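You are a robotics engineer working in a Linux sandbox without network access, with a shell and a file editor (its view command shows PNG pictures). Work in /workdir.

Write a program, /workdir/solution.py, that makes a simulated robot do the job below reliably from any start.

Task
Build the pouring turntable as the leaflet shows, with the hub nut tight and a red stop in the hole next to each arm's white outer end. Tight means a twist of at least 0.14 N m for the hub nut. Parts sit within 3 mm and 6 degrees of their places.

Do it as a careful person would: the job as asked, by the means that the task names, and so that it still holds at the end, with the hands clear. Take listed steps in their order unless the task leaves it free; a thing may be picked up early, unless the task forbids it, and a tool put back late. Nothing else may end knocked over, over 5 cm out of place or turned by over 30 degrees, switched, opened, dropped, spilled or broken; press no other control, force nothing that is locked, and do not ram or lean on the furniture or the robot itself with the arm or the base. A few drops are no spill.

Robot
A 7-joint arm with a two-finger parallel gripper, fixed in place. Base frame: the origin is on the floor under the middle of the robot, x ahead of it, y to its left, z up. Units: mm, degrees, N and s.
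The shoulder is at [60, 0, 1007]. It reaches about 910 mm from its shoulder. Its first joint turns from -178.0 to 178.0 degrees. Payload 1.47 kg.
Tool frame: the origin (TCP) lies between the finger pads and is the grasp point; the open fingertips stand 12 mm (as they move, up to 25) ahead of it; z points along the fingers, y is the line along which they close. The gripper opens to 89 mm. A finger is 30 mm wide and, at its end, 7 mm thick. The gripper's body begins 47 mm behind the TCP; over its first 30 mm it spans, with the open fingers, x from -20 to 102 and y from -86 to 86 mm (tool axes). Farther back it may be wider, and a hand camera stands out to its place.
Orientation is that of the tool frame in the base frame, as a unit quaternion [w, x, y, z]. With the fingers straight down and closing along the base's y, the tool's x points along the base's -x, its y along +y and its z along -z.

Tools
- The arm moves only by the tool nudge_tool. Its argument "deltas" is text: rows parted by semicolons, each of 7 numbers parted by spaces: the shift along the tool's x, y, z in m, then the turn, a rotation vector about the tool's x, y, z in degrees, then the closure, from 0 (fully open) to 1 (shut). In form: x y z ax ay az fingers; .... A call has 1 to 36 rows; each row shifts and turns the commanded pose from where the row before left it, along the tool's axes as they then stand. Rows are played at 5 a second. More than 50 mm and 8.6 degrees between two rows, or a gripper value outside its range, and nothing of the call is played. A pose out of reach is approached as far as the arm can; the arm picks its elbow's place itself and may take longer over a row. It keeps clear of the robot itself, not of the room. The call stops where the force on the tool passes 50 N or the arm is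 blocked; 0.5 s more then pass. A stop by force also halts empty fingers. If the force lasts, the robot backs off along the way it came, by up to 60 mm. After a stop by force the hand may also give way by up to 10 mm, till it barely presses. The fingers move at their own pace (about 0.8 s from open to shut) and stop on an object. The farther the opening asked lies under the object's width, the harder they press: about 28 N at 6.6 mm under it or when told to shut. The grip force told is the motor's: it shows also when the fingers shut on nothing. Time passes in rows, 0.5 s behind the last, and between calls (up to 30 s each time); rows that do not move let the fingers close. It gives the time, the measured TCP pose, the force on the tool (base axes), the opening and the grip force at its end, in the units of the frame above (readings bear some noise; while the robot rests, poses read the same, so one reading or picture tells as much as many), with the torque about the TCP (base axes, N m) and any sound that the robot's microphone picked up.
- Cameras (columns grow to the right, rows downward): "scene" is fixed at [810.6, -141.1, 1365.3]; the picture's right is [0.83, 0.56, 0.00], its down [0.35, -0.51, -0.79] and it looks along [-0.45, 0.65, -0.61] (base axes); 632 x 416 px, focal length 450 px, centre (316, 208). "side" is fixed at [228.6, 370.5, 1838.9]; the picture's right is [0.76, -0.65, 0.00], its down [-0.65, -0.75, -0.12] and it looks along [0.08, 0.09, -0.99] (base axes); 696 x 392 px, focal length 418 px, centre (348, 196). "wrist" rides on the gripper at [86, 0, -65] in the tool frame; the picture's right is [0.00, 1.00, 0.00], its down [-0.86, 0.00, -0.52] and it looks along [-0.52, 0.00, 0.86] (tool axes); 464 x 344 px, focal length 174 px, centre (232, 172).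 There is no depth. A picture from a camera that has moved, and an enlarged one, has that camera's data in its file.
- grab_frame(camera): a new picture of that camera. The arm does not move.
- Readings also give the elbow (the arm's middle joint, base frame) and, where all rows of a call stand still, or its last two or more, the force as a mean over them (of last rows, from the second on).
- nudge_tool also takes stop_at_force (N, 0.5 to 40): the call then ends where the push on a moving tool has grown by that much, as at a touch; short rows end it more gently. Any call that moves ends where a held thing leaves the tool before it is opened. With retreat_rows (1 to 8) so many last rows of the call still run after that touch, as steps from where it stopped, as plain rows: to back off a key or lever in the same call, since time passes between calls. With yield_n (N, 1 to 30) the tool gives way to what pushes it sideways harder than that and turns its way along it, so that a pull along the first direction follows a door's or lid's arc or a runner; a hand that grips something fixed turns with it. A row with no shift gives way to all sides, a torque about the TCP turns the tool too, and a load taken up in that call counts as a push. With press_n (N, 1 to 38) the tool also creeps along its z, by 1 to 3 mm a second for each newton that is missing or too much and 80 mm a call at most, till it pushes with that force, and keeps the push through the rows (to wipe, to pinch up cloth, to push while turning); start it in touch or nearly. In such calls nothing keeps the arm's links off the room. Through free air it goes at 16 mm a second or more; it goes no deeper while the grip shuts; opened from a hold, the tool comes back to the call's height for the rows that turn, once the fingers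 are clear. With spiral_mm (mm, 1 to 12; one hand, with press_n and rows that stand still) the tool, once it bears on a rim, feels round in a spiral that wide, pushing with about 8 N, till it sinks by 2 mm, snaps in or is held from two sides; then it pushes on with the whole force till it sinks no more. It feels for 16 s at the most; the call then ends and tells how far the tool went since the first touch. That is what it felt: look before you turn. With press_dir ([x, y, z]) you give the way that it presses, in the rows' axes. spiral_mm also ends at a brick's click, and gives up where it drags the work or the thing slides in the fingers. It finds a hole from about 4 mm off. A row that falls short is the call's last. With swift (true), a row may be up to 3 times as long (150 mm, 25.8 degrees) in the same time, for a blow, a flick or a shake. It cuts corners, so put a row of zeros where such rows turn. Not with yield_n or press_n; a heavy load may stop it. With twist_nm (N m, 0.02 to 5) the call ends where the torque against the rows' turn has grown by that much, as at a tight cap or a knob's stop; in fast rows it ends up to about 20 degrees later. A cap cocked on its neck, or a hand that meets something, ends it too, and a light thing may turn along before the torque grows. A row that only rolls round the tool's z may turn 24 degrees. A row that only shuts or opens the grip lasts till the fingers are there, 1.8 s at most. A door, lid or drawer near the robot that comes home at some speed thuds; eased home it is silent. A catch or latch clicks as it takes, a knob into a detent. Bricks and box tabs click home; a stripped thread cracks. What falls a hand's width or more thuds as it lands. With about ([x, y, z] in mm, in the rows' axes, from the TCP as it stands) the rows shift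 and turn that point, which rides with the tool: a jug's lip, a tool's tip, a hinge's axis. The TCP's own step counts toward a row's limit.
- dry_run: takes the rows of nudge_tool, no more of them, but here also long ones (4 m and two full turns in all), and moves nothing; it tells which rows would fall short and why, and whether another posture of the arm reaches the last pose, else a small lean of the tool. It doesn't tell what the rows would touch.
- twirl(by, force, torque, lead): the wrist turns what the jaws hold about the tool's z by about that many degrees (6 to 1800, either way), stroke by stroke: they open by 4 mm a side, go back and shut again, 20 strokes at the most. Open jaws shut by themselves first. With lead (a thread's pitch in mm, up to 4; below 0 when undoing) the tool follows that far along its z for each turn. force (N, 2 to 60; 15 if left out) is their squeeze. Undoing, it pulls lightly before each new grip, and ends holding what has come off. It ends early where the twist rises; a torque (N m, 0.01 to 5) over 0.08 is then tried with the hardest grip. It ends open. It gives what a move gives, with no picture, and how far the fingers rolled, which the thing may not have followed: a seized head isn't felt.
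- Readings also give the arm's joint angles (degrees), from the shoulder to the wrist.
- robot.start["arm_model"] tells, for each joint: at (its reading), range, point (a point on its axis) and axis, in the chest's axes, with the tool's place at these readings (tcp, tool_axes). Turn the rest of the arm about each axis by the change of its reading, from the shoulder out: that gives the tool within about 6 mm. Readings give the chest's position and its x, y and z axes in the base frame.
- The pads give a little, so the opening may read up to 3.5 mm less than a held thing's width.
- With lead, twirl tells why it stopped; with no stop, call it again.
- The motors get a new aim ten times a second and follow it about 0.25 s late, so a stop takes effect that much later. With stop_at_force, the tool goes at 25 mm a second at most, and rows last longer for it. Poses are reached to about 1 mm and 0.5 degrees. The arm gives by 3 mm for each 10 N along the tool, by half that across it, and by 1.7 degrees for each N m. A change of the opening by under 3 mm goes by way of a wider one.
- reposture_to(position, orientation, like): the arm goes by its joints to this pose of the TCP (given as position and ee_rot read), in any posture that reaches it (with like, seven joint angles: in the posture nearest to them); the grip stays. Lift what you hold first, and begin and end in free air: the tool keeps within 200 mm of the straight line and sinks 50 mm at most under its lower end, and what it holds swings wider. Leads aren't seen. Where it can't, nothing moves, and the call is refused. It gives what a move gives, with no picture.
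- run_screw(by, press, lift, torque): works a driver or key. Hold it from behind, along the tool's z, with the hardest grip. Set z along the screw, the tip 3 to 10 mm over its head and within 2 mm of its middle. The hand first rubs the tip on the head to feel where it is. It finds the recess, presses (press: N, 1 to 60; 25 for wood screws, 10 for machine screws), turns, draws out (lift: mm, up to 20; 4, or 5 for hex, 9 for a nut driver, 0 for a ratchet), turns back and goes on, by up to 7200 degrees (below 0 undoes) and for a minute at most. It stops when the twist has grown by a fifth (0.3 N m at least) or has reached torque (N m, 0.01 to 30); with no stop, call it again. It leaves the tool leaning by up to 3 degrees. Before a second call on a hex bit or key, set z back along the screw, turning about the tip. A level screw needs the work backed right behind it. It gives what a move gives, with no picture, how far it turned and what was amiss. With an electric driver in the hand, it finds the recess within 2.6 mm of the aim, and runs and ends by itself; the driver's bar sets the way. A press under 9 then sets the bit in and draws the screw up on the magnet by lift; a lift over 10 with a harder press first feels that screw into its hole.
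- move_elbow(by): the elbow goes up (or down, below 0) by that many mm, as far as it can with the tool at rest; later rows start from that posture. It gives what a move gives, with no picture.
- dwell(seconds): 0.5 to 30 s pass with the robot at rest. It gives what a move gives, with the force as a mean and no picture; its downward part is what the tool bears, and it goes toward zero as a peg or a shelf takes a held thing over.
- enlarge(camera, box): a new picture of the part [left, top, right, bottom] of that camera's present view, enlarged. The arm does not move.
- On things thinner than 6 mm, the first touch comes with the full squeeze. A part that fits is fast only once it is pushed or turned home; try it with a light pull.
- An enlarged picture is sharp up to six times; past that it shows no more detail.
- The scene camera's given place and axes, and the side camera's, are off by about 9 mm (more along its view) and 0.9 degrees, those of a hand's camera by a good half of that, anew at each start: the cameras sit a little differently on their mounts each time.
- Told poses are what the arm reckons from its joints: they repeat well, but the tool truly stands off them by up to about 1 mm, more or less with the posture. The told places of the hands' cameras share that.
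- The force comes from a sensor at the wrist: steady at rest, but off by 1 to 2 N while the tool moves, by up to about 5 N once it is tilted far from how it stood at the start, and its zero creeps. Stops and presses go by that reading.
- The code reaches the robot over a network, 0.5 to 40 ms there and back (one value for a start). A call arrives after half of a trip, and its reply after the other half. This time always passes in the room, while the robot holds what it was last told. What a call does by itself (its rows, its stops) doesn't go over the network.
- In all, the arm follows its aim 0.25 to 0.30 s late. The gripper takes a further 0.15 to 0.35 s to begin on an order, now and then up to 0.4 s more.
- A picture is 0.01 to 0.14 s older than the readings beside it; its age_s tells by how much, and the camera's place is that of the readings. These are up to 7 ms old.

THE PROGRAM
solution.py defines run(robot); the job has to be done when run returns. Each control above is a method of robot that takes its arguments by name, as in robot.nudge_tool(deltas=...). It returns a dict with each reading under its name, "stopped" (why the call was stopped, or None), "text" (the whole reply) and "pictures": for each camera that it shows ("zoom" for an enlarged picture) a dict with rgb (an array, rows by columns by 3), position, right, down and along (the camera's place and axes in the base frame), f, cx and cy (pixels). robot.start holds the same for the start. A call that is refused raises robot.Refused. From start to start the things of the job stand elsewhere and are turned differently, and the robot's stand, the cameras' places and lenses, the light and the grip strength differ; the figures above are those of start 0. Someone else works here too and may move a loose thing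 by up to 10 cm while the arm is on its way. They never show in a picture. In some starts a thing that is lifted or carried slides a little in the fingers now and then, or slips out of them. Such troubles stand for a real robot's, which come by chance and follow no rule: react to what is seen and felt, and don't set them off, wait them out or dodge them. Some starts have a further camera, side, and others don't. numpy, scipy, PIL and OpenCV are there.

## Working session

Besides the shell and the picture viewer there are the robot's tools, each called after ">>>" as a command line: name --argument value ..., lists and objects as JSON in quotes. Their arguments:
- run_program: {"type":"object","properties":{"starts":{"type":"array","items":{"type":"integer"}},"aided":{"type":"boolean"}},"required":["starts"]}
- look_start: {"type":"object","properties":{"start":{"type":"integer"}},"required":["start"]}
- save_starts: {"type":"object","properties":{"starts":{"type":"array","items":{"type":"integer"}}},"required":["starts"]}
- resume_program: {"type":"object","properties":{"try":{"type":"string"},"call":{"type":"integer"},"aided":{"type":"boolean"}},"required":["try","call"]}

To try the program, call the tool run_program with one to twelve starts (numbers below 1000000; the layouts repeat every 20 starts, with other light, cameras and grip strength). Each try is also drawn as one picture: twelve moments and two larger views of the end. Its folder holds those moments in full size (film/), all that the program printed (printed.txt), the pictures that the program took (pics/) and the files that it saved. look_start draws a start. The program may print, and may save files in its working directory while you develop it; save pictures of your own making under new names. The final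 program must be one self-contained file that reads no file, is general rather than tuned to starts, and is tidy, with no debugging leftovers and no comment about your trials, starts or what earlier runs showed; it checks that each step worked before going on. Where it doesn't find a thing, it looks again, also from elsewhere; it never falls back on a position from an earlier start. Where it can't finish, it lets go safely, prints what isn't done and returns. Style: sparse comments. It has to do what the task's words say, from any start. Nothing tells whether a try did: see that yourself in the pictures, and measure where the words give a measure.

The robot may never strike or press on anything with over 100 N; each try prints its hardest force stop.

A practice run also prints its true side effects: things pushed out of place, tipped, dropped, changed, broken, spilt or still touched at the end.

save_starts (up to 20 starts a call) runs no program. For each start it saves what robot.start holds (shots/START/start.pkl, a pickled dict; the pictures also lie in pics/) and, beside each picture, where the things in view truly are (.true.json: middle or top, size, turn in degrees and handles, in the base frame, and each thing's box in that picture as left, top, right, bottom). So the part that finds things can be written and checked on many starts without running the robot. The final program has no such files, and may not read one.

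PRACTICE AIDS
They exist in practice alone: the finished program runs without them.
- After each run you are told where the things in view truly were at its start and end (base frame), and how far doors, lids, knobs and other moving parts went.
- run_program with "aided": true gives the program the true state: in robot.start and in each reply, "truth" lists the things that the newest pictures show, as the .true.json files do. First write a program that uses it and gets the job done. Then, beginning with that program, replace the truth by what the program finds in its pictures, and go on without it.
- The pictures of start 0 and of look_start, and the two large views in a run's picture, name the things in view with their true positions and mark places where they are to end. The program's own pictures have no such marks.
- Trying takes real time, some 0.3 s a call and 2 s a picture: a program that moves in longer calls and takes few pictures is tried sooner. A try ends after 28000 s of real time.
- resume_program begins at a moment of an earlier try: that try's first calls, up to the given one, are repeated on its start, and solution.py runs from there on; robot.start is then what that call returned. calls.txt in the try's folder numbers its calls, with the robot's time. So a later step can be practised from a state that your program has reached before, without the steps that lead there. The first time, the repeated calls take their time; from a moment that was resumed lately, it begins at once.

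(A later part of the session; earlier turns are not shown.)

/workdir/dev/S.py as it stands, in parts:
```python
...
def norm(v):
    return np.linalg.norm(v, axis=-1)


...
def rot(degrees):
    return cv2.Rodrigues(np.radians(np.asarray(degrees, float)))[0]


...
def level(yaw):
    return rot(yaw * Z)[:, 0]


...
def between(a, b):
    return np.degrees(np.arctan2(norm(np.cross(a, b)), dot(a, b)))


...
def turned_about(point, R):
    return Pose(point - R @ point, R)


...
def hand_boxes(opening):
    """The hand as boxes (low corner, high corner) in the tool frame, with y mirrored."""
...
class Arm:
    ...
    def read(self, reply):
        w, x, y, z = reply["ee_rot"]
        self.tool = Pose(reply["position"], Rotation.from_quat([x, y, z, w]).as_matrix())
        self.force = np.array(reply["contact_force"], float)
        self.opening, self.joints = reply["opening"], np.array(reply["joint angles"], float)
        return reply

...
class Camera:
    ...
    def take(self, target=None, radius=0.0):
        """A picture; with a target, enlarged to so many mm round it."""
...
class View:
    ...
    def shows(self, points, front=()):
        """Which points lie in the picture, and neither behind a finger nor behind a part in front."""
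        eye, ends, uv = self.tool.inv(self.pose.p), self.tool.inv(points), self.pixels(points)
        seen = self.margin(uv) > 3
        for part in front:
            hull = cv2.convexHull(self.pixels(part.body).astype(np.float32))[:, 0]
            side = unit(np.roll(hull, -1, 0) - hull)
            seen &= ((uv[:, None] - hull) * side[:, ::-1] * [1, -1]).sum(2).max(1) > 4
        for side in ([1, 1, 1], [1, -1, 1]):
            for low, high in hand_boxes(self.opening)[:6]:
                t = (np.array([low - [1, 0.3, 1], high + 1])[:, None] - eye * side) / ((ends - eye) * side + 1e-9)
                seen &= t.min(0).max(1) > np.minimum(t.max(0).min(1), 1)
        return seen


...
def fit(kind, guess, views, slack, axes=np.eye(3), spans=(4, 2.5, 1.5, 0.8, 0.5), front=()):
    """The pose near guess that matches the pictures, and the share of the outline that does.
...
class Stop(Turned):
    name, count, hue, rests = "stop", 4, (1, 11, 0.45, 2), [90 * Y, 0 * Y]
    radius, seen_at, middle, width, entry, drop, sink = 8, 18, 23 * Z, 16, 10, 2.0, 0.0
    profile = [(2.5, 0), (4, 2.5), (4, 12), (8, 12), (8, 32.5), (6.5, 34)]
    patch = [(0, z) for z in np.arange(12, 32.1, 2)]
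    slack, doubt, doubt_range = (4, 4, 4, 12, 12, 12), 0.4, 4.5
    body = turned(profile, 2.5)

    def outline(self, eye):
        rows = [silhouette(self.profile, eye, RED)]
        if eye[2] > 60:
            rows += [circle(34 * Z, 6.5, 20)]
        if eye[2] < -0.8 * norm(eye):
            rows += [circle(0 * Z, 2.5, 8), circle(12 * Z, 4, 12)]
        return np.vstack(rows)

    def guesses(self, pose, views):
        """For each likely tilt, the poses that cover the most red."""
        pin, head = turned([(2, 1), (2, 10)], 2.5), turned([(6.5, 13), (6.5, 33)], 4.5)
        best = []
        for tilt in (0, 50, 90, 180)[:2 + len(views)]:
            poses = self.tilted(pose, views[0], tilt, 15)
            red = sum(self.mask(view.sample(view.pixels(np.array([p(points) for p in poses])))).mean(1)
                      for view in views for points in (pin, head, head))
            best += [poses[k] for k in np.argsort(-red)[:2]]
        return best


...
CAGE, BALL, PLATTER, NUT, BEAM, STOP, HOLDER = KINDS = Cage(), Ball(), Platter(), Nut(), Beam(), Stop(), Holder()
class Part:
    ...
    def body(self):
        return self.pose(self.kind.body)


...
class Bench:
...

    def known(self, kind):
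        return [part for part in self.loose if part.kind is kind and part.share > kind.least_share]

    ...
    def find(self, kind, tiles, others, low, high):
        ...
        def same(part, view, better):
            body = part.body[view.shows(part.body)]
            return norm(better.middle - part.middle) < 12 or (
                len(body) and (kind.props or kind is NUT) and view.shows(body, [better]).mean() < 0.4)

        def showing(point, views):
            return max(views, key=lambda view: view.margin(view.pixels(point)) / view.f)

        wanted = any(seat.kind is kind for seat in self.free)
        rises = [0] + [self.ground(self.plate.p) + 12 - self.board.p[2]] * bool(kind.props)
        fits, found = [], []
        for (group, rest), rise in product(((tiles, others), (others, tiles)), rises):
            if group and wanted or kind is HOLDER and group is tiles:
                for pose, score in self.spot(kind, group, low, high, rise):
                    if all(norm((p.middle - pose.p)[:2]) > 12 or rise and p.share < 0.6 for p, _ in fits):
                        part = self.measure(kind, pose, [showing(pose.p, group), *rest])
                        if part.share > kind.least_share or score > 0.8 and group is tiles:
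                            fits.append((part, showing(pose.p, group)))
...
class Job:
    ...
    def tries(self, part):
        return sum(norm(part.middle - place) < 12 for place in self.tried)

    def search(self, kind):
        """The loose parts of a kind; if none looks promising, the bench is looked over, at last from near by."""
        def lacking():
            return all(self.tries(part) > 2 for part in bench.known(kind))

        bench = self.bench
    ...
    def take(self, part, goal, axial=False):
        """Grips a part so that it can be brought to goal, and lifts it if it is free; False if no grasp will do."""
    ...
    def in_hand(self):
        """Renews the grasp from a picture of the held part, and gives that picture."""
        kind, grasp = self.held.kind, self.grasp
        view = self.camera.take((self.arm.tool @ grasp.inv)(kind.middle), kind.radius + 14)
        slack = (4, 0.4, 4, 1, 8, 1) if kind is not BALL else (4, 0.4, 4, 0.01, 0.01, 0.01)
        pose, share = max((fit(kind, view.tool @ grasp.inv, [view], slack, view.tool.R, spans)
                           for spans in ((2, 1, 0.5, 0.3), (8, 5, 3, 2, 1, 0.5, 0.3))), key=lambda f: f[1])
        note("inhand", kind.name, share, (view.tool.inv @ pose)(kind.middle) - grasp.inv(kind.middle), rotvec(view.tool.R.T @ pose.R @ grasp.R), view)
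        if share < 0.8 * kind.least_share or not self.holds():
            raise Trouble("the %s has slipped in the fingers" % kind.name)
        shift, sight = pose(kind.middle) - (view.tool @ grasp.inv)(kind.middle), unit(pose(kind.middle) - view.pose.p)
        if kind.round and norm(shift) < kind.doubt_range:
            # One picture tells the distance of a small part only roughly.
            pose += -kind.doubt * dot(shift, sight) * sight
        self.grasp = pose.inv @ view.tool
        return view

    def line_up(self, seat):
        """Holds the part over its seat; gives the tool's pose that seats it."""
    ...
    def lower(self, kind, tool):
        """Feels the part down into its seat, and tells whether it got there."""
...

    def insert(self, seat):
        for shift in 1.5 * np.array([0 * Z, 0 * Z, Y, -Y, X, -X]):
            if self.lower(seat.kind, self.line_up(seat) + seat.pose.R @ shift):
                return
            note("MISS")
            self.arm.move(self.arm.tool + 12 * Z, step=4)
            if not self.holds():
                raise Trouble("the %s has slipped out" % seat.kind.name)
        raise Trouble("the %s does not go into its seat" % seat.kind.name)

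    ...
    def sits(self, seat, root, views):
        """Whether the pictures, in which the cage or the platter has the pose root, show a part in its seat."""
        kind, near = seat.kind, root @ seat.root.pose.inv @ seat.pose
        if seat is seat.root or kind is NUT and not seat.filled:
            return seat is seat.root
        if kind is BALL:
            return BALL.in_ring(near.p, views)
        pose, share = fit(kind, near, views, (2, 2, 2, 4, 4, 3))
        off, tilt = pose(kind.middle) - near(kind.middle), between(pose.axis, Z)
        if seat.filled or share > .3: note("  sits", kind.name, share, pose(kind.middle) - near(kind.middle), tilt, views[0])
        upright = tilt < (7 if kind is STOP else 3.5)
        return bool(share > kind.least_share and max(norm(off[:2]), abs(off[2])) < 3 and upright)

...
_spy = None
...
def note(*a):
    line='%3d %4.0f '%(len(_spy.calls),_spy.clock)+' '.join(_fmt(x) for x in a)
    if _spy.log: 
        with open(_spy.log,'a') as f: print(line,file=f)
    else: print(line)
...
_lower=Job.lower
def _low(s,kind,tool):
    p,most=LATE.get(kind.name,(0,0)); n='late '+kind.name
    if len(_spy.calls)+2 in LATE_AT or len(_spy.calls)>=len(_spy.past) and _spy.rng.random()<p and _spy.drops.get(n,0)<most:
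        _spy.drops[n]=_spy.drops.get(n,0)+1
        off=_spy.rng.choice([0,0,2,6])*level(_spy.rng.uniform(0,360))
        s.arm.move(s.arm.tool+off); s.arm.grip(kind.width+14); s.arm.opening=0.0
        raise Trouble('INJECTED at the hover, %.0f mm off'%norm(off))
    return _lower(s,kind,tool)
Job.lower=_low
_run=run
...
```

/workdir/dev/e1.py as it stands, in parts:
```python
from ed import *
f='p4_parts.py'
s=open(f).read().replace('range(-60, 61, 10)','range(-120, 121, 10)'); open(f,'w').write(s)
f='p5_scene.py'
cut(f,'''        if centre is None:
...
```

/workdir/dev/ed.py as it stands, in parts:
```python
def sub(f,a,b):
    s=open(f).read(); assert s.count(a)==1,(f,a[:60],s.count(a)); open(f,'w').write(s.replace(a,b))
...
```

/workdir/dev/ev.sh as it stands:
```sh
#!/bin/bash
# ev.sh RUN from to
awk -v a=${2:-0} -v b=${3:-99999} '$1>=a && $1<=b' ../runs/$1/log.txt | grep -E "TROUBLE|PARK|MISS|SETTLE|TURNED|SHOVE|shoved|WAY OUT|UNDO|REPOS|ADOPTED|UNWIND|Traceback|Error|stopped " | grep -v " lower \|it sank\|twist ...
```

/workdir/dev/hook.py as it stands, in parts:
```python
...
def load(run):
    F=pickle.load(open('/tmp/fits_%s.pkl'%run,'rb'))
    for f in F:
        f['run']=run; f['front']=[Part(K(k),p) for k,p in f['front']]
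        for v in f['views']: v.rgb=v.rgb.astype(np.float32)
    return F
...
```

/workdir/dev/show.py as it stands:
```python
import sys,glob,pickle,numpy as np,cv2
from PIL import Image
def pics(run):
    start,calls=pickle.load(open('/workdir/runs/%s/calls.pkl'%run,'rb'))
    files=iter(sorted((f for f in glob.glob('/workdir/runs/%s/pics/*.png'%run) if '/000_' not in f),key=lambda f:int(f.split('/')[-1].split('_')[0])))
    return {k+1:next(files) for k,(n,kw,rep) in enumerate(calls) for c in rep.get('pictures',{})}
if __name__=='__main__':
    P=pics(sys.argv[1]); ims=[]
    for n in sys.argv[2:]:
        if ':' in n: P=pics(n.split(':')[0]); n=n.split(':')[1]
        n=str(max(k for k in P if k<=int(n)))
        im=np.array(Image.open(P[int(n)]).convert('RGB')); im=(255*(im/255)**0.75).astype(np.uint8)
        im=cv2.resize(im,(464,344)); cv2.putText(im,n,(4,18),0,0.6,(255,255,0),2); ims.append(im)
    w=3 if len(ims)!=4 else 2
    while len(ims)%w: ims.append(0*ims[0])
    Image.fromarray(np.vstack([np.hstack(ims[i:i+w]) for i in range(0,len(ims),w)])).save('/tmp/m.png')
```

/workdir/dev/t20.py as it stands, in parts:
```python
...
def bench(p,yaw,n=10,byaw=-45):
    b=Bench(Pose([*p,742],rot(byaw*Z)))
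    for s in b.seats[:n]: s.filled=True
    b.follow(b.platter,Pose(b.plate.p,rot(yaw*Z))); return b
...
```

View /tmp/m.png

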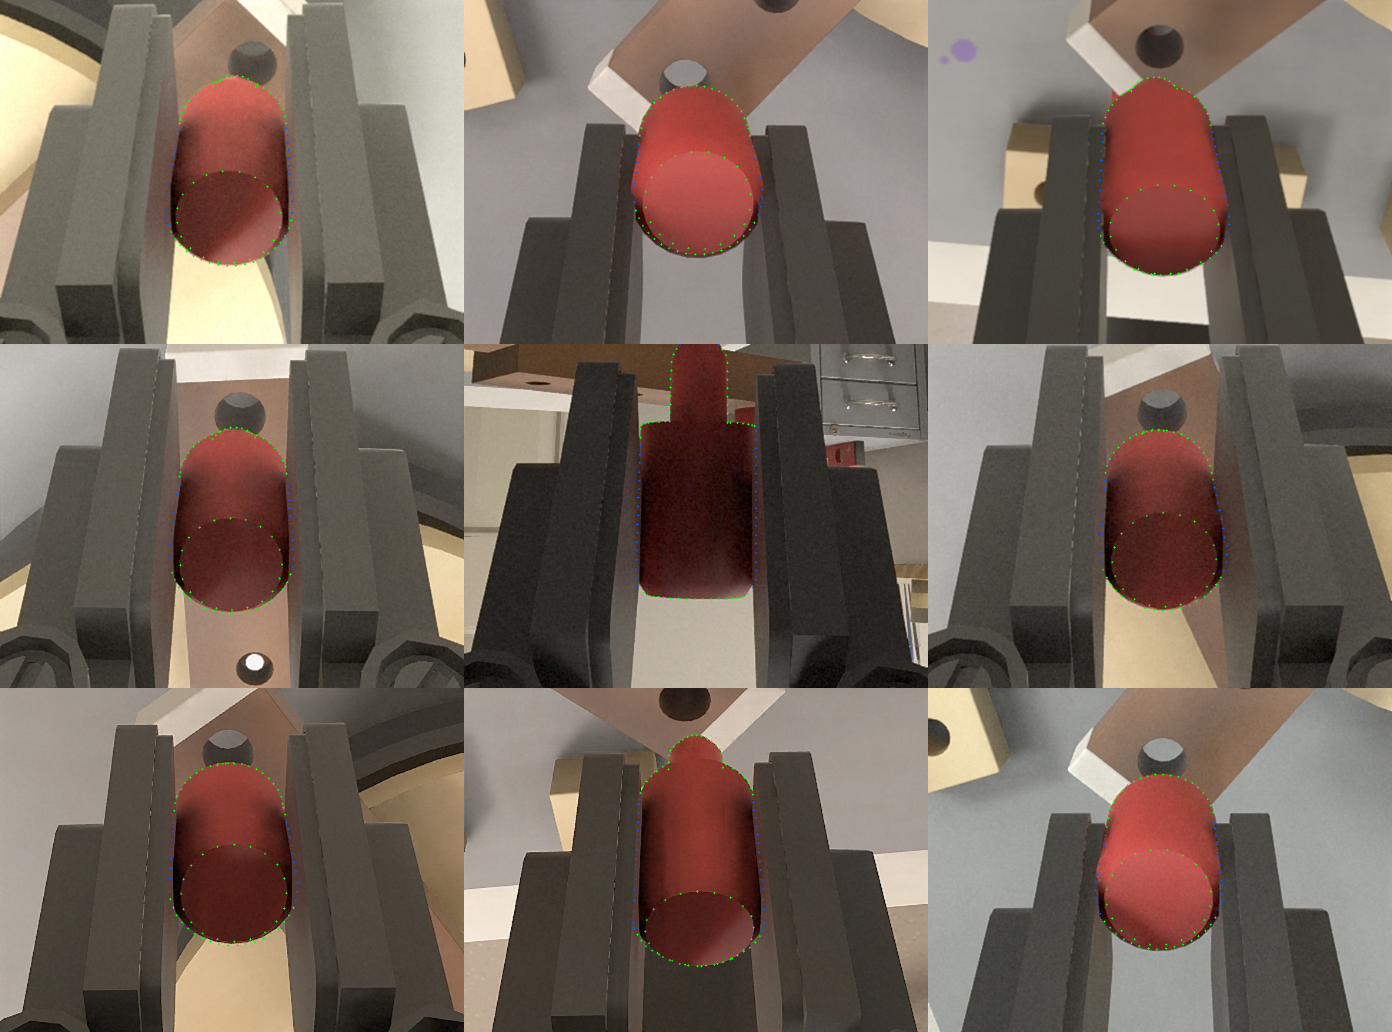

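```bash
cd /workdir/dev; python - <<'E'
from ed import *
sub('p2_view.py','''        for side in ([1, 1, 1], [1, -1, 1]):
            for low, high in hand_boxes(self.opening)[:6]:
''','''        boxes = hand_boxes(self.opening)[:6]
        boxes[:5, 0, 1] = self.opening / 2
        for side in ([1, 1, 1], [1, -1, 1]):
            for low, high in boxes:
''')
sub('p4_parts.py','''(4, 4, 4, 12, 12, 12), 0.4, 4.5''','''(4, 4, 4, 12, 12, 12), 0.4, 6''')
sub('p6_job.py','''        kind, grasp = self.held.kind, self.grasp
        view = self.camera.take((self.arm.tool @ grasp.inv)(kind.middle), kind.radius + 14)
''','''        kind, grasp = self.held.kind, self.grasp
        centre = (kind.body.min(0) + kind.body.max(0)) / 2
        view = self.camera.take((self.arm.tool @ grasp.inv)(centre), kind.radius + 14)
''')
sub('p6_job.py','''    def insert(self, seat):
        for shift in 1.5 * np.array([0 * Z, 0 * Z, Y, -Y, X, -X]):
            if self.lower(seat.kind, self.line_up(seat) + seat.pose.R @ shift):
                return
''','''    def tips(self, arm):
        """Whether the held stop has missed its hole and tips the arm, which takes hardly any force."""
        view = self.camera.take(arm.pose(15 * X), 60)
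        front = [Part(STOP, view.tool @ self.grasp.inv)]
        guesses = (arm.pose @ turned_about(12 * X, rot(tilt * Y)) for tilt in (0, 6, 12, 18))
        fits = (fit(BEAM, guess, [view], (2, 2, 2, 4, 4, 3), front=front) for guess in guesses)
        pose, share = max(fits, key=lambda f: f[1])
        note("  tips", share, between(pose.axis, Z), view)
        return share > 0.5 and between(pose.axis, Z) > 6

    def insert(self, seat):
        for shift in 1.5 * np.array([0 * Z, 0 * Z, Y, -Y, X, -X]):
            down = self.lower(seat.kind, self.line_up(seat) + seat.pose.R @ shift)
            if down and not (seat.kind is STOP and self.tips(seat.parent)):
                return
''')
sub('p6_job.py','''upright = tilt < (7 if kind is STOP else 3.5)''','''upright = tilt < (12 if kind is STOP else 3.5)''')
sub('p6_job.py','''        def lacking():
            return all(self.tries(part) > 2 for part in bench.known(kind))
''','''        def lacking():
            return bench.wants(kind) and all(self.tries(part) > 2 for part in bench.known(kind))
''')
sub('p5_scene.py','''    def known(self, kind):
''','''    def wants(self, kind):
        return any(seat.kind is kind for seat in self.free)

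    def known(self, kind):
''')
sub('p5_scene.py','''        wanted = any(seat.kind is kind for seat in self.free)
''','''        wanted = self.wants(kind)
''')
# dev only: make some stop insertions miss on purpose
sub('spy.py','''    return _lower(s,kind,tool)
''','''    if kind is STOP and len(_spy.calls)>=len(_spy.past) and _spy.rng.random()<OFFAIM:
        off=_spy.rng.uniform(3,6)*level(_spy.rng.uniform(0,360)); note('OFFAIM',off); tool=tool+off
    return _lower(s,kind,tool)
''')
sub('spy.py','''LATE={}
''','''LATE={}
OFFAIM=0.35
''')
E
./mk.sh; cp S.py S033.py; python -c "import S"; sed -i 's/TROUBLE|PARK/OFFAIM|TROUBLE|PARK/' ev.sh
```

```text
(no output)
```

>>> run_program --starts '[100,97,98,99,48,49,51,53]' --aided true

```text
start 100: the program ran to its end; ended at 1251 s after 688 calls; force stops 0; side effects: none; picture: runs/033_start100/film.png
truly, at the start (base frame, mm): ball cage middle [662.0, 341.0, 749.0], turned 61.0 degrees; steel ball middle [580.0, 197.0, 750.0], turned -174.0 degrees; steel ball middle [493.0, 412.0, 750.0], turned 31.0 degrees; steel ball middle [499.0, 282.0, 750.0], turned 57.0 degrees; steel ball middle [411.0, 280.0, 750.0], turned 170.0 degrees; steel ball middle [554.0, 513.0, 750.0], turned -17.0 degrees; steel ball middle [365.0, 342.0, 750.0], turned 60.0 degrees; turntable platter middle [233.0, 778.0, 756.0], turned -45.0 degrees; turntable arm middle [-34.0, 724.0, 748.0], turned 145.0 degrees; canvas stop middle [179.0, 465.0, 747.0], turned -103.0 degrees; turntable arm middle [94.0, 677.0, 748.0], turned 45.0 degrees; canvas stop middle [262.0, 511.0, 758.0], turned 12.0 degrees; turntable arm middle [113.0, 602.0, 748.0], turned -127.0 degrees; canvas stop middle [281.0, 443.0,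 760.0], turned -45.0 degrees; turntable arm middle [176.0, 595.0, 748.0], turned 45.0 degrees; canvas stop middle [357.0, 434.0, 749.0], turned 135.0 degrees
truly, at the end (base frame, mm): ball cage middle [389.0, 557.0, 769.0], turned 97.0 degrees; steel ball middle [452.0, 532.0, 770.0], turned 156.0 degrees; steel ball middle [326.0, 583.0, 770.0], turned -23.0 degrees; steel ball middle [379.0, 625.0, 770.0], turned 107.0 degrees; steel ball middle [335.0, 516.0, 770.0], turned -133.0 degrees; steel ball middle [442.0, 599.0, 770.0], turned 40.0 degrees; steel ball middle [398.0, 490.0, 770.0], turned 107.0 degrees; turntable platter middle [389.0, 557.0, 795.0], turned 26.0 degrees; turntable arm middle [315.0, 520.0, 795.0], turned -153.0 degrees; canvas stop middle [499.0, 612.0, 807.0], turned 29.0 degrees; turntable arm middle [352.0, 631.0, 795.0], turned 117.0 degrees; canvas stop middle [334.0, 667.0, 807.0], turned 123.0 degrees; turntable arm middle [463.0, 594.0, 795.0], turned 27.0 degrees; canvas stop middle [278.0, 503.0, 807.0], turned -7.0 degrees; turntable arm middle [426.0, 483.0, 795.0], turned -62.0 degrees; canvas stop middle [445.0, 447.0, 807.0], turned -57.0 degrees

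start 97: the program ran to its end; ended at 1195 s after 636 calls; force stops 0; side effects: none; picture: runs/033_start97/film.png
truly, at the start (base frame, mm): ball cage middle [691.0, 312.0, 749.0], turned -80.0 degrees; steel ball middle [510.0, 141.0, 750.0], turned -2.0 degrees; steel ball middle [479.0, 104.0, 739.0], turned -98.0 degrees; steel ball middle [547.0, 521.0, 750.0], turned 75.0 degrees; steel ball middle [453.0, 217.0, 750.0], turned 85.0 degrees; steel ball middle [612.0, 153.0, 750.0], turned -62.0 degrees; steel ball middle [497.0, 394.0, 750.0], turned -122.0 degrees; turntable platter middle [200.0, 747.0, 756.0], turned -44.0 degrees; turntable arm middle [53.0, 647.0, 748.0], turned 45.0 degrees; canvas stop middle [191.0, 475.0, 758.0], turned -118.0 degrees; turntable arm middle [94.0, 606.0, 748.0], turned 45.0 degrees; canvas stop middle [264.0, 444.0, 758.0], turned 28.0 degrees; turntable arm middle [135.0, 565.0, 748.0], turned 45.0 degrees; canvas stop middle [324.0, 377.0, 758.0], turned 126.0 degrees; turntable arm middle [176.0, 524.0, 748.0], turned 45.0 degrees; canvas stop middle [315.0, 265.0, 747.0], turned 150.0 degrees
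truly, at the end (base frame, mm): ball cage middle [389.0, 487.0, 769.0], turned -65.0 degrees; steel ball middle [350.0, 432.0, 770.0], turned 37.0 degrees; steel ball middle [428.0, 543.0, 770.0], turned -88.0 degrees; steel ball middle [456.0, 481.0, 770.0], turned -55.0 degrees; steel ball middle [361.0, 549.0, 770.0], turned 125.0 degrees; steel ball middle [416.0, 426.0, 770.0], turned -23.0 degrees; steel ball middle [321.0, 494.0, 770.0], turned -102.0 degrees; turntable platter middle [388.0, 488.0, 795.0], turned 0.0 degrees; turntable arm middle [388.0, 571.0, 795.0], turned 90.0 degrees; canvas stop middle [388.0, 611.0, 807.0], turned -103.0 degrees; turntable arm middle [388.0, 405.0, 795.0], turned -90.0 degrees; canvas stop middle [264.0, 487.0, 807.0], turned 48.0 degrees; turntable arm middle [471.0, 488.0, 795.0], turned 0.0 degrees; canvas stop middle [388.0, 365.0, 807.0], turned 130.0 degrees; turntable arm middle [305.0, 488.0, 795.0], turned -180.0 degrees; canvas stop middle [511.0, 488.0, 807.0], turned -151.0 degrees

start 98: the program ran to its end; ended at 1021 s after 544 calls; force stops 0; side effects: none; picture: runs/033_start98/film.png
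truly, at the start (base frame, mm): ball cage middle [584.0, 327.0, 749.0], turned -87.0 degrees; steel ball middle [363.0, 186.0, 750.0], turned -36.0 degrees; steel ball middle [363.0, 250.0, 750.0], turned -12.0 degrees; steel ball middle [411.0, 199.0, 750.0], turned 41.0 degrees; steel ball middle [310.0, 326.0, 750.0], turned 93.0 degrees; steel ball middle [399.0, 101.0, 739.0], turned 110.0 degrees; steel ball middle [568.0, 113.0, 750.0], turned 28.0 degrees; turntable platter middle [266.0, 665.0, 756.0], turned 44.0 degrees; turntable arm middle [30.0, 722.0, 748.0], turned 79.0 degrees; canvas stop middle [186.0, 439.0, 758.0], turned -156.0 degrees; turntable arm middle [59.0, 571.0, 748.0], turned 45.0 degrees; canvas stop middle [194.0, 332.0, 747.0], turned -107.0 degrees; turntable arm middle [100.0, 530.0, 748.0], turned 45.0 degrees; canvas stop middle [286.0, 366.0, 749.0], turned 136.0 degrees; turntable arm middle [141.0, 489.0, 748.0], turned 45.0 degrees; canvas stop middle [284.0, 298.0, 760.0], turned -45.0 degrees
truly, at the end (base frame, mm): ball cage middle [354.0, 452.0, 769.0], turned -64.0 degrees; steel ball middle [383.0, 391.0, 770.0], turned -26.0 degrees; steel ball middle [393.0, 508.0, 770.0], turned 9.0 degrees; steel ball middle [317.0, 396.0, 770.0], turned 72.0 degrees; steel ball middle [287.0, 457.0, 770.0], turned 106.0 degrees; steel ball middle [422.0, 448.0, 770.0], turned 150.0 degrees; steel ball middle [324.0, 513.0, 770.0], turned 79.0 degrees; turntable platter middle [354.0, 452.0, 795.0], turned 0.0 degrees; turntable arm middle [271.0, 452.0, 795.0], turned -180.0 degrees; canvas stop middle [355.0, 329.0, 807.0], turned -145.0 degrees; turntable arm middle [437.0, 453.0, 795.0], turned 1.0 degrees; canvas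 stop middle [353.0, 575.0, 807.0], turned -56.0 degrees; turntable arm middle [353.0, 536.0, 795.0], turned 91.0 degrees; canvas stop middle [231.0, 451.0, 807.0], turned 106.0 degrees; turntable arm middle [355.0, 369.0, 795.0], turned -90.0 degrees; canvas stop middle [477.0, 453.0, 807.0], turned -57.0 degrees

start 99: the program ran to its end; ended at 946 s after 482 calls; force stops 0; side effects: none; picture: runs/033_start99/film.png
truly, at the start (base frame, mm): ball cage middle [660.0, 308.0, 749.0], turned -31.0 degrees; steel ball middle [518.0, 204.0, 750.0], turned -58.0 degrees; steel ball middle [559.0, 144.0, 750.0], turned -127.0 degrees; steel ball middle [451.0, 379.0, 750.0], turned 70.0 degrees; steel ball middle [462.0, 82.0, 750.0], turned -41.0 degrees; steel ball middle [368.0, 153.0, 739.0], turned -43.0 degrees; steel ball middle [366.0, 224.0, 750.0], turned -166.0 degrees; turntable platter middle [202.0, 707.0, 756.0], turned 39.0 degrees; turntable arm middle [-52.0, 655.0, 748.0], turned 49.0 degrees; canvas stop middle [231.0, 517.0, 758.0], turned -107.0 degrees; turntable arm middle [8.0, 548.0, 748.0], turned -178.0 degrees; canvas stop middle [223.0, 404.0, 758.0], turned 0.0 degrees; turntable arm middle [100.0, 530.0, 748.0], turned 45.0 degrees; canvas stop middle [184.0, 321.0, 747.0], turned -46.0 degrees; turntable arm middle [141.0, 489.0, 748.0], turned 45.0 degrees; canvas stop middle [255.0, 288.0, 758.0], turned -37.0 degrees
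truly, at the end (base frame, mm): ball cage middle [354.0, 453.0, 769.0], turned 85.0 degrees; steel ball middle [292.0, 424.0, 770.0], turned -17.0 degrees; steel ball middle [349.0, 385.0, 770.0], turned -87.0 degrees; steel ball middle [360.0, 520.0, 770.0], turned 140.0 degrees; steel ball middle [409.0, 413.0, 770.0], turned -11.0 degrees; steel ball middle [415.0, 482.0, 770.0], turned -33.0 degrees; steel ball middle [298.0, 492.0, 770.0], turned -136.0 degrees; turntable platter middle [354.0, 452.0, 795.0], turned 1.0 degrees; turntable arm middle [352.0, 536.0, 795.0], turned 91.0 degrees; canvas stop middle [231.0, 449.0, 807.0], turned -117.0 degrees; turntable arm middle [355.0, 370.0, 795.0], turned -89.0 degrees; canvas stop middle [477.0, 455.0, 807.0], turned 9.0 degrees; turntable arm middle [271.0, 451.0, 795.0], turned -179.0 degrees; canvas stop middle [355.0, 330.0, 807.0], turned -71.0 degrees; turntable arm middle [437.0, 454.0, 795.0], turned 1.0 degrees; canvas stop middle [352.0, 575.0, 807.0], turned -10.0 degrees

start 48: the program ran to its end; ended at 1489 s after 840 calls; force stops 0; side effects: none; picture: runs/033_start48/film.png
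truly, at the start (base frame, mm): ball cage middle [795.0, 342.0, 749.0], turned -34.0 degrees; steel ball middle [522.0, 316.0, 750.0], turned -159.0 degrees; steel ball middle [604.0, 109.0, 739.0], turned 176.0 degrees; steel ball middle [699.0, 163.0, 750.0], turned 9.0 degrees; steel ball middle [583.0, 381.0, 750.0], turned -61.0 degrees; steel ball middle [696.0, 229.0, 750.0], turned 103.0 degrees; steel ball middle [708.0, 419.0, 750.0], turned 138.0 degrees; turntable platter middle [339.0, 743.0, 756.0], turned -45.0 degrees; turntable arm middle [104.0, 722.0, 748.0], turned 19.0 degrees; canvas stop middle [355.0, 554.0, 758.0], turned 137.0 degrees; turntable arm middle [200.0, 641.0, 748.0], turned 45.0 degrees; canvas stop middle [341.0, 501.0, 758.0], turned 60.0 degrees; turntable arm middle [241.0, 600.0, 748.0], turned 45.0 degrees; canvas stop middle [367.0, 375.0, 747.0], turned -62.0 degrees; turntable arm middle [282.0, 559.0, 748.0], turned 45.0 degrees; canvas stop middle [426.0, 369.0, 760.0], turned -45.0 degrees
truly, at the end (base frame, mm): ball cage middle [494.0, 523.0, 769.0], turned -54.0 degrees; steel ball middle [467.0, 462.0, 770.0], turned -145.0 degrees; turntable platter middle [495.0, 522.0, 795.0], turned 3.0 degrees; turntable arm middle [498.0, 439.0, 795.0], turned -87.0 degrees; canvas stop middle [276.0, 560.0, 758.0], turned 40.0 degrees; turntable arm middle [412.0, 518.0, 795.0], turned -176.0 degrees; canvas stop middle [318.0, 616.0, 758.0], turned 164.0 degrees; turntable arm middle [578.0, 526.0, 795.0], turned 2.0 degrees; canvas stop middle [228.0, 609.0, 758.0], turned -155.0 degrees; turntable arm middle [490.0, 605.0, 795.0], turned 93.0 degrees; canvas stop middle [489.0, 333.0, 758.0], turned 75.0 degrees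; hub nut middle [495.0, 523.0, 820.0], turned -56.0 degrees; turntable base middle [495.0, 523.0, 781.0], turned -45.0 degrees; turntable parts board middle [481.0, 509.0, 742.0], turned -45.0 degrees; turntable leaflet middle [725.0, 765.0, 863.0], turned -52.0 degrees
Not done: there is no progress. Still to be fitted: stop, stop, stop, stop.

start 49: the program ran to its end; ended at 1253 s after 745 calls; force stops 0; side effects: none; picture: runs/033_start49/film.png
truly, at the start (base frame, mm): ball cage middle [605.0, 272.0, 749.0], turned -45.0 degrees; steel ball middle [533.0, 93.0, 750.0], turned -21.0 degrees; steel ball middle [281.0, 235.0, 739.0], turned -14.0 degrees; steel ball middle [440.0, 267.0, 750.0], turned 108.0 degrees; steel ball middle [559.0, 156.0, 750.0], turned 6.0 degrees; steel ball middle [389.0, 132.0, 739.0], turned -15.0 degrees; steel ball middle [560.0, 431.0, 750.0], turned 166.0 degrees; turntable platter middle [233.0, 636.0, 756.0], turned -45.0 degrees; turntable arm middle [20.0, 604.0, 748.0], turned 77.0 degrees; canvas stop middle [278.0, 516.0, 758.0], turned 142.0 degrees; turntable arm middle [94.0, 535.0, 748.0], turned 45.0 degrees; canvas stop middle [247.0, 385.0, 758.0], turned 28.0 degrees; turntable arm middle [110.0, 470.0, 748.0], turned -129.0 degrees; canvas stop middle [297.0, 337.0, 749.0], turned -97.0 degrees; turntable arm middle [176.0, 453.0, 748.0], turned 45.0 degrees; canvas stop middle [337.0, 293.0, 758.0], turned 120.0 degrees
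truly, at the end (base frame, mm): ball cage middle [388.0, 416.0, 769.0], turned -14.0 degrees; steel ball middle [322.0, 433.0, 770.0], turned 20.0 degrees; steel ball middle [436.0, 465.0, 770.0], turned -3.0 degrees; steel ball middle [407.0, 352.0, 770.0], turned 119.0 degrees; steel ball middle [341.0, 367.0, 770.0], turned 47.0 degrees; steel ball middle [454.0, 399.0, 770.0], turned -14.0 degrees; steel ball middle [369.0, 481.0, 770.0], turned -43.0 degrees; turntable platter middle [388.0, 416.0, 795.0], turned -90.0 degrees; turntable arm middle [471.0, 416.0, 795.0], turned 0.0 degrees; canvas stop middle [265.0, 414.0, 807.0], turned 139.0 degrees; turntable arm middle [387.0, 498.0, 795.0], turned 91.0 degrees; canvas stop middle [387.0, 538.0, 807.0], turned -12.0 degrees; turntable arm middle [389.0, 333.0, 795.0], turned -89.0 degrees; canvas stop middle [297.0, 337.0, 749.0], turned -97.0 degrees; turntable arm middle [305.0, 415.0, 795.0], turned -178.0 degrees; canvas stop middle [511.0, 417.0, 807.0], turned 124.0 degrees
Not done: there is no progress. Still to be fitted: stop.

start 51: the program ran to its end; ended at 1196 s after 651 calls; force stops 0; side effects: none; picture: runs/033_start51/film.png
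truly, at the start (base frame, mm): ball cage middle [566.0, 356.0, 749.0], turned 62.0 degrees; steel ball middle [400.0, 186.0, 750.0], turned -178.0 degrees; steel ball middle [488.0, 120.0, 750.0], turned -167.0 degrees; steel ball middle [272.0, 252.0, 739.0], turned 50.0 degrees; steel ball middle [503.0, 228.0, 750.0], turned -132.0 degrees; steel ball middle [472.0, 467.0, 750.0], turned 36.0 degrees; steel ball middle [521.0, 187.0, 750.0], turned 91.0 degrees; turntable platter middle [168.0, 740.0, 756.0], turned 139.0 degrees; turntable arm middle [-84.0, 647.0, 748.0], turned 110.0 degrees; canvas stop middle [57.0, 451.0, 747.0], turned -22.0 degrees; turntable arm middle [23.0, 606.0, 748.0], turned 45.0 degrees; canvas stop middle [156.0, 510.0, 749.0], turned -58.0 degrees; turntable arm middle [64.0, 565.0, 748.0], turned 45.0 degrees; canvas stop middle [211.0, 419.0, 758.0], turned -152.0 degrees; turntable arm middle [105.0, 524.0, 748.0], turned 45.0 degrees; canvas stop middle [187.0, 314.0, 747.0], turned 4.0 degrees
truly, at the end (base frame, mm): ball cage middle [319.0, 487.0, 769.0], turned 91.0 degrees; steel ball middle [260.0, 453.0, 770.0], turned -144.0 degrees; steel ball middle [378.0, 455.0, 770.0], turned -123.0 degrees; steel ball middle [377.0, 523.0, 770.0], turned 46.0 degrees; steel ball middle [259.0, 520.0, 770.0], turned -94.0 degrees; steel ball middle [320.0, 420.0, 770.0], turned -16.0 degrees; steel ball middle [318.0, 556.0, 770.0], turned 124.0 degrees; turntable platter middle [318.0, 488.0, 795.0], turned 78.0 degrees; turntable arm middle [335.0, 569.0, 795.0], turned 78.0 degrees; canvas stop middle [438.0, 464.0, 807.0], turned -21.0 degrees; turntable arm middle [237.0, 505.0, 795.0], turned 168.0 degrees; canvas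 stop middle [293.0, 368.0, 807.0], turned 27.0 degrees; turntable arm middle [301.0, 407.0, 795.0], turned -101.0 degrees; canvas stop middle [198.0, 513.0, 807.0], turned -99.0 degrees; turntable arm middle [399.0, 471.0, 795.0], turned -11.0 degrees; canvas stop middle [344.0, 608.0, 807.0], turned 73.0 degrees

start 53: the program ran to its end; ended at 1257 s after 692 calls; force stops 0; side effects: none; picture: runs/033_start53/film.png
truly, at the start (base frame, mm): ball cage middle [617.0, 369.0, 749.0], turned -5.0 degrees; steel ball middle [393.0, 198.0, 739.0], turned -137.0 degrees; steel ball middle [548.0, 209.0, 750.0], turned -47.0 degrees; steel ball middle [570.0, 95.0, 750.0], turned 92.0 degrees; steel ball middle [538.0, 134.0, 750.0], turned 69.0 degrees; steel ball middle [648.0, 209.0, 750.0], turned -157.0 degrees; steel ball middle [426.0, 297.0, 750.0], turned 126.0 degrees; turntable platter middle [233.0, 707.0, 756.0], turned -45.0 degrees; turntable arm middle [-23.0, 684.0, 748.0], turned 39.0 degrees; canvas stop middle [277.0, 570.0, 758.0], turned -51.0 degrees; turntable arm middle [83.0, 596.0, 748.0], turned -137.0 degrees; canvas stop middle [242.0, 412.0, 760.0], turned -45.0 degrees; turntable arm middle [135.0, 565.0, 748.0], turned 45.0 degrees; canvas stop middle [286.0, 409.0, 758.0], turned 59.0 degrees; turntable arm middle [176.0, 524.0, 748.0], turned 45.0 degrees; canvas stop middle [292.0, 322.0, 758.0], turned -41.0 degrees
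truly, at the end (base frame, mm): ball cage middle [389.0, 487.0, 769.0], turned 34.0 degrees; steel ball middle [328.0, 516.0, 770.0], turned -120.0 degrees; steel ball middle [393.0, 418.0, 770.0], turned -3.0 degrees; steel ball middle [450.0, 458.0, 770.0], turned 122.0 degrees; steel ball middle [333.0, 448.0, 770.0], turned 103.0 degrees; steel ball middle [384.0, 554.0, 770.0], turned -108.0 degrees; steel ball middle [445.0, 525.0, 770.0], turned 145.0 degrees; turntable platter middle [388.0, 487.0, 795.0], turned -91.0 degrees; turntable arm middle [388.0, 404.0, 795.0], turned -90.0 degrees; canvas stop middle [390.0, 611.0, 807.0], turned -57.0 degrees; turntable arm middle [390.0, 570.0, 795.0], turned 89.0 degrees; canvas stop middle [387.0, 364.0, 807.0], turned -54.0 degrees; turntable arm middle [306.0, 488.0, 795.0], turned 179.0 degrees; canvas stop middle [511.0, 486.0, 807.0], turned 80.0 degrees; turntable arm middle [471.0, 486.0, 795.0], turned 0.0 degrees; canvas stop middle [265.0, 488.0, 807.0], turned -9.0 degrees
```

```bash
cd /workdir/dev; awk '$1>=300 && $1<=420' ../runs/033_start48/log.txt | cut -c1-140 | grep -v "sits \|gripped\|inspect" | head -60; python - <<'E'
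import glob,pickle,re,numpy as np
rows=[]
for d in sorted(glob.glob('/workdir/runs/033_*')):
    start,calls=pickle.load(open(d+'/calls.pkl','rb')); L=open(d+'/log.txt').read().split('\n')
    for i,l in enumerate(L):
        if '  tips' in l:
            n=int(l.split()[0]); T=calls[n-1][2]['truth']; p=np.array([r for _,_,r in calls[:n] if 'ee_rot' in r][-1]['position'])
            A=[t for t in T if t['name']=='turntable arm']
            a=min(A,key=lambda t:np.linalg.norm(p-t['centre'])) if A else {'tilt':-1}
            rows.append((d[-3:],n,float(l.split()[3]),float(l.split()[4]),a['tilt'],'OFFAIM' in L[i-2]))
for inj in (False,True):
    print('injected' if inj else 'plain',' '.join('%.2f/%.0f:%d'%r[2:5] for r in rows if r[5]==inj))
E
```

```text
303  643 track platter 0.78 [ 0.1 -0.1 -0.4] -0.05 yaw_err 0.2 <pic 301>
303  643 audit xxxxxxxxxxxxxx....
307  652 plan stop 0.57 29 [-5.  -0.  20.5] 20.00 [583.6 -19.1  64.9 122.4]
309  658 pregrasp stop 0.92 [ 0.2 -0.2 -0.2] [-0.6 -0.5  0.1] <pic 309>
316  670 inhand stop 0.55 [-0.9 -0.  -0.4] [0.2 0.4 0.1] <pic 316>
317  670   parent arm 0.81 [-0.4  0.2  0.1] 0.36 <pic 317>
319  674 lower [ 0.  -0.  -0.6] [-0.6 -0.4 -0.6]
320  674   tips 0.74 29.62 <pic 320>
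320  674 MISS
323  676 inhand stop 0.57 [-0.1 -0.   0.1] [-0.  0. -0.] <pic 323>
324  676   parent arm 0.81 [-0.3  0.3  0.1] 0.62 <pic 324>
326  680 lower [ 0.3 -0.2 -0.4] [-0.7 -0.1 -0.5]
327  680   tips 0.68 6.23 <pic 327>
327  680 MISS
330  683 inhand stop 0.58 [-0.1  0.   0.1] [-0.   0.1 -0. ] <pic 330>
331  683   parent arm 0.78 [-0.4 -0.1  0.2] 0.10 <pic 331>
331  683 OFFAIM [ 5.  -2.2  0. ]
333  687 lower [-0.3  0.6  3.9] [-0.7  0.2  0.6]
333  687 MISS
336  690 inhand stop 0.55 [ 0.  0. -0.] [ 0.  -0.1  0. ] <pic 336>
337  690 TROUBLE an arm has tipped
337  690 PARK [276.7 558.8 785.6] 19.52 0.00
340  697   down [-0.3  0.1 -1. ] [-0.6 -0.2  0. ]
351  711 AGAIN 0.36 [-0.4 -0.6 -0. ] <pic 351>
356  725 track platter 0.60 [-0.2 -0.9 -0.5] 0.34 yaw_err -0.5 <pic 353>
358  737 SETTLE [0.2 0.9 1.1]
365  749 track platter 0.72 [-0.2 -0.2 -0.5] 0.10 yaw_err -0.4 <pic 362>
365  749 audit xxxxxxxxxxxxxx....
374  762 plan stop 0.47 29 [-10.  -0.  19.] 20.00 [485.2 -29.9  32.7  81.2]
377  767 pregrasp stop 1.00 [ 0.4 -0.1 -0.2] [-0.6 -0.6  0.1] <pic 377>
383  776 inhand stop 0.61 [-0.2 -0.  -0.2] [0.  0.3 0. ] <pic 383>
384  776   parent arm 0.83 [-0.2 -0.2  0.2] 0.27 <pic 384>
384  776 OFFAIM [-2.  -3.6  0. ]
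386  780 lower [ 0.1 -0.1 -0.4] [-0.5  0.  -0.3]
387  780   tips 0.85 25.24 <pic 387>
387  780 MISS
390  783 inhand stop 0.60 [ 0.2 -0.  -0.2] [ 0.  -0.1  0. ] <pic 390>
391  783 TROUBLE an arm has tipped
391  783 PARK [274.8 562.7 785.7] 19.74 0.00
395  792   down [ 0.2 -0.1 -1. ] [-0.6  0.  -0.4]
404  804 AGAIN 0.37 [ 0.   0.1 -0. ] <pic 404>
408  818 track platter 0.56 [ 0.   0.1 -0.3] -0.47 yaw_err 0.1 <pic 406>
410  830 SETTLE [0.6 0.7 1.2]
415  840 track platter 0.69 [-0.3 -0.  -0.4] -0.08 yaw_err 0.1 <pic 413>
415  840 audit xxxxxxxxxxxxxx....
plain 0.87/1:0 0.84/1:0 0.96/0:0 0.84/0:0 0.74/30:0 0.68/6:0 0.73/19:0 0.76/37:0 0.71/7:0 0.68/6:0 0.70/32:0 0.70/24:0 0.73/29:0 0.64/27:0 0.71/30:0 0.70/8:0 0.71/7:0 0.72/29:0 0.73/38:0 0.72/24:0 0.70/8:0 0.93/0:0 0.98/0:0 0.95/0:0 0.92/1:0 0.92/0:0 0.96/0:0 0.98/0:0 0.82/0:0 0.91/0:0 0.94/0:0 0.95/0:0 0.97/1:0 0.96/0:0 0.96/0:0 0.99/0:0 0.93/0:0 0.98/0:0 0.91/1:0 1.00/0:0 0.77/1:0 0.95/0:0 0.96/0:0 0.99/0:0
injected 0.97/14:15 0.98/16:17 0.85/25:27 0.80/13:13 0.80/11:12 0.72/7:0 0.68/9:0 0.96/16:17 0.64/15:12 0.75/13:12 0.97/17:17 0.94/23:23 0.98/15:15 0.95/16:16 0.95/14:14 0.96/17:17
```

```bash
cd /workdir/dev; python show.py 033_start48 317 320 327 387 033_start49:420 033_start49:600; ./ev.sh 033_start49 | cut -c1-80 | head -50; awk '$1>=480 && $1<=560' ../runs/033_start49/log.txt | cut -c1-150 | grep -v "sits \|gripped" | head -30
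```

```text
308  697 OFFAIM [-2.4 -4.7  0. ]
310  701 MISS
314  704 T an arm has tipped
314  704 PARK [532.  262.1 781.5] 0.51 0.00
393  819 OFFAIM [-5.1 -2.6  0. ]
396  822 MISS
400  825 T an arm has tipped
400  825 PARK [220.9 516.8 782.4] 0.49 0.00
418  866 SETTLE [-0.4  0.8 -1.7]
453  918 T there is no grasp on the stop
        x8
480  968 inspect  [446.4 149.  742.5]
484  971 inspect  [587.5   7.3 742.5]
489  976 inspect  [736.5 155.6 742.5]
493  981 inspect  [587.9 304.7 742.5]
497  985 inspect  [276.5 615.6 742.5]
501  988 inspect  [128.9 764.8 742.5]
506  993 inspect  [-20.2 616.1 742.5]
511  998 inspect  [121.1 474.6 742.5]
517 1003 inspect stop:100(e2 t90/90) [303.8 336.3 742.5]
517 1003 TROUBLE there is no grasp on the stop
524 1015 survey stop:98(e2 t88/90)
528 1019 inspect stop:89(e2 t89/90) [298.  325.7 742.5]
532 1024 inspect  [432.5 460.1 742.5]
536 1027 inspect  [446.4 149.  742.5]
540 1031 inspect  [587.5   7.2 742.5]
544 1035 inspect  [736.7 155.5 742.5]
548 1039 inspect  [588.  304.8 742.5]
553 1044 inspect  [276.4 615.6 742.5]
559 1049 inspect  [128.8 764.8 742.5]
```

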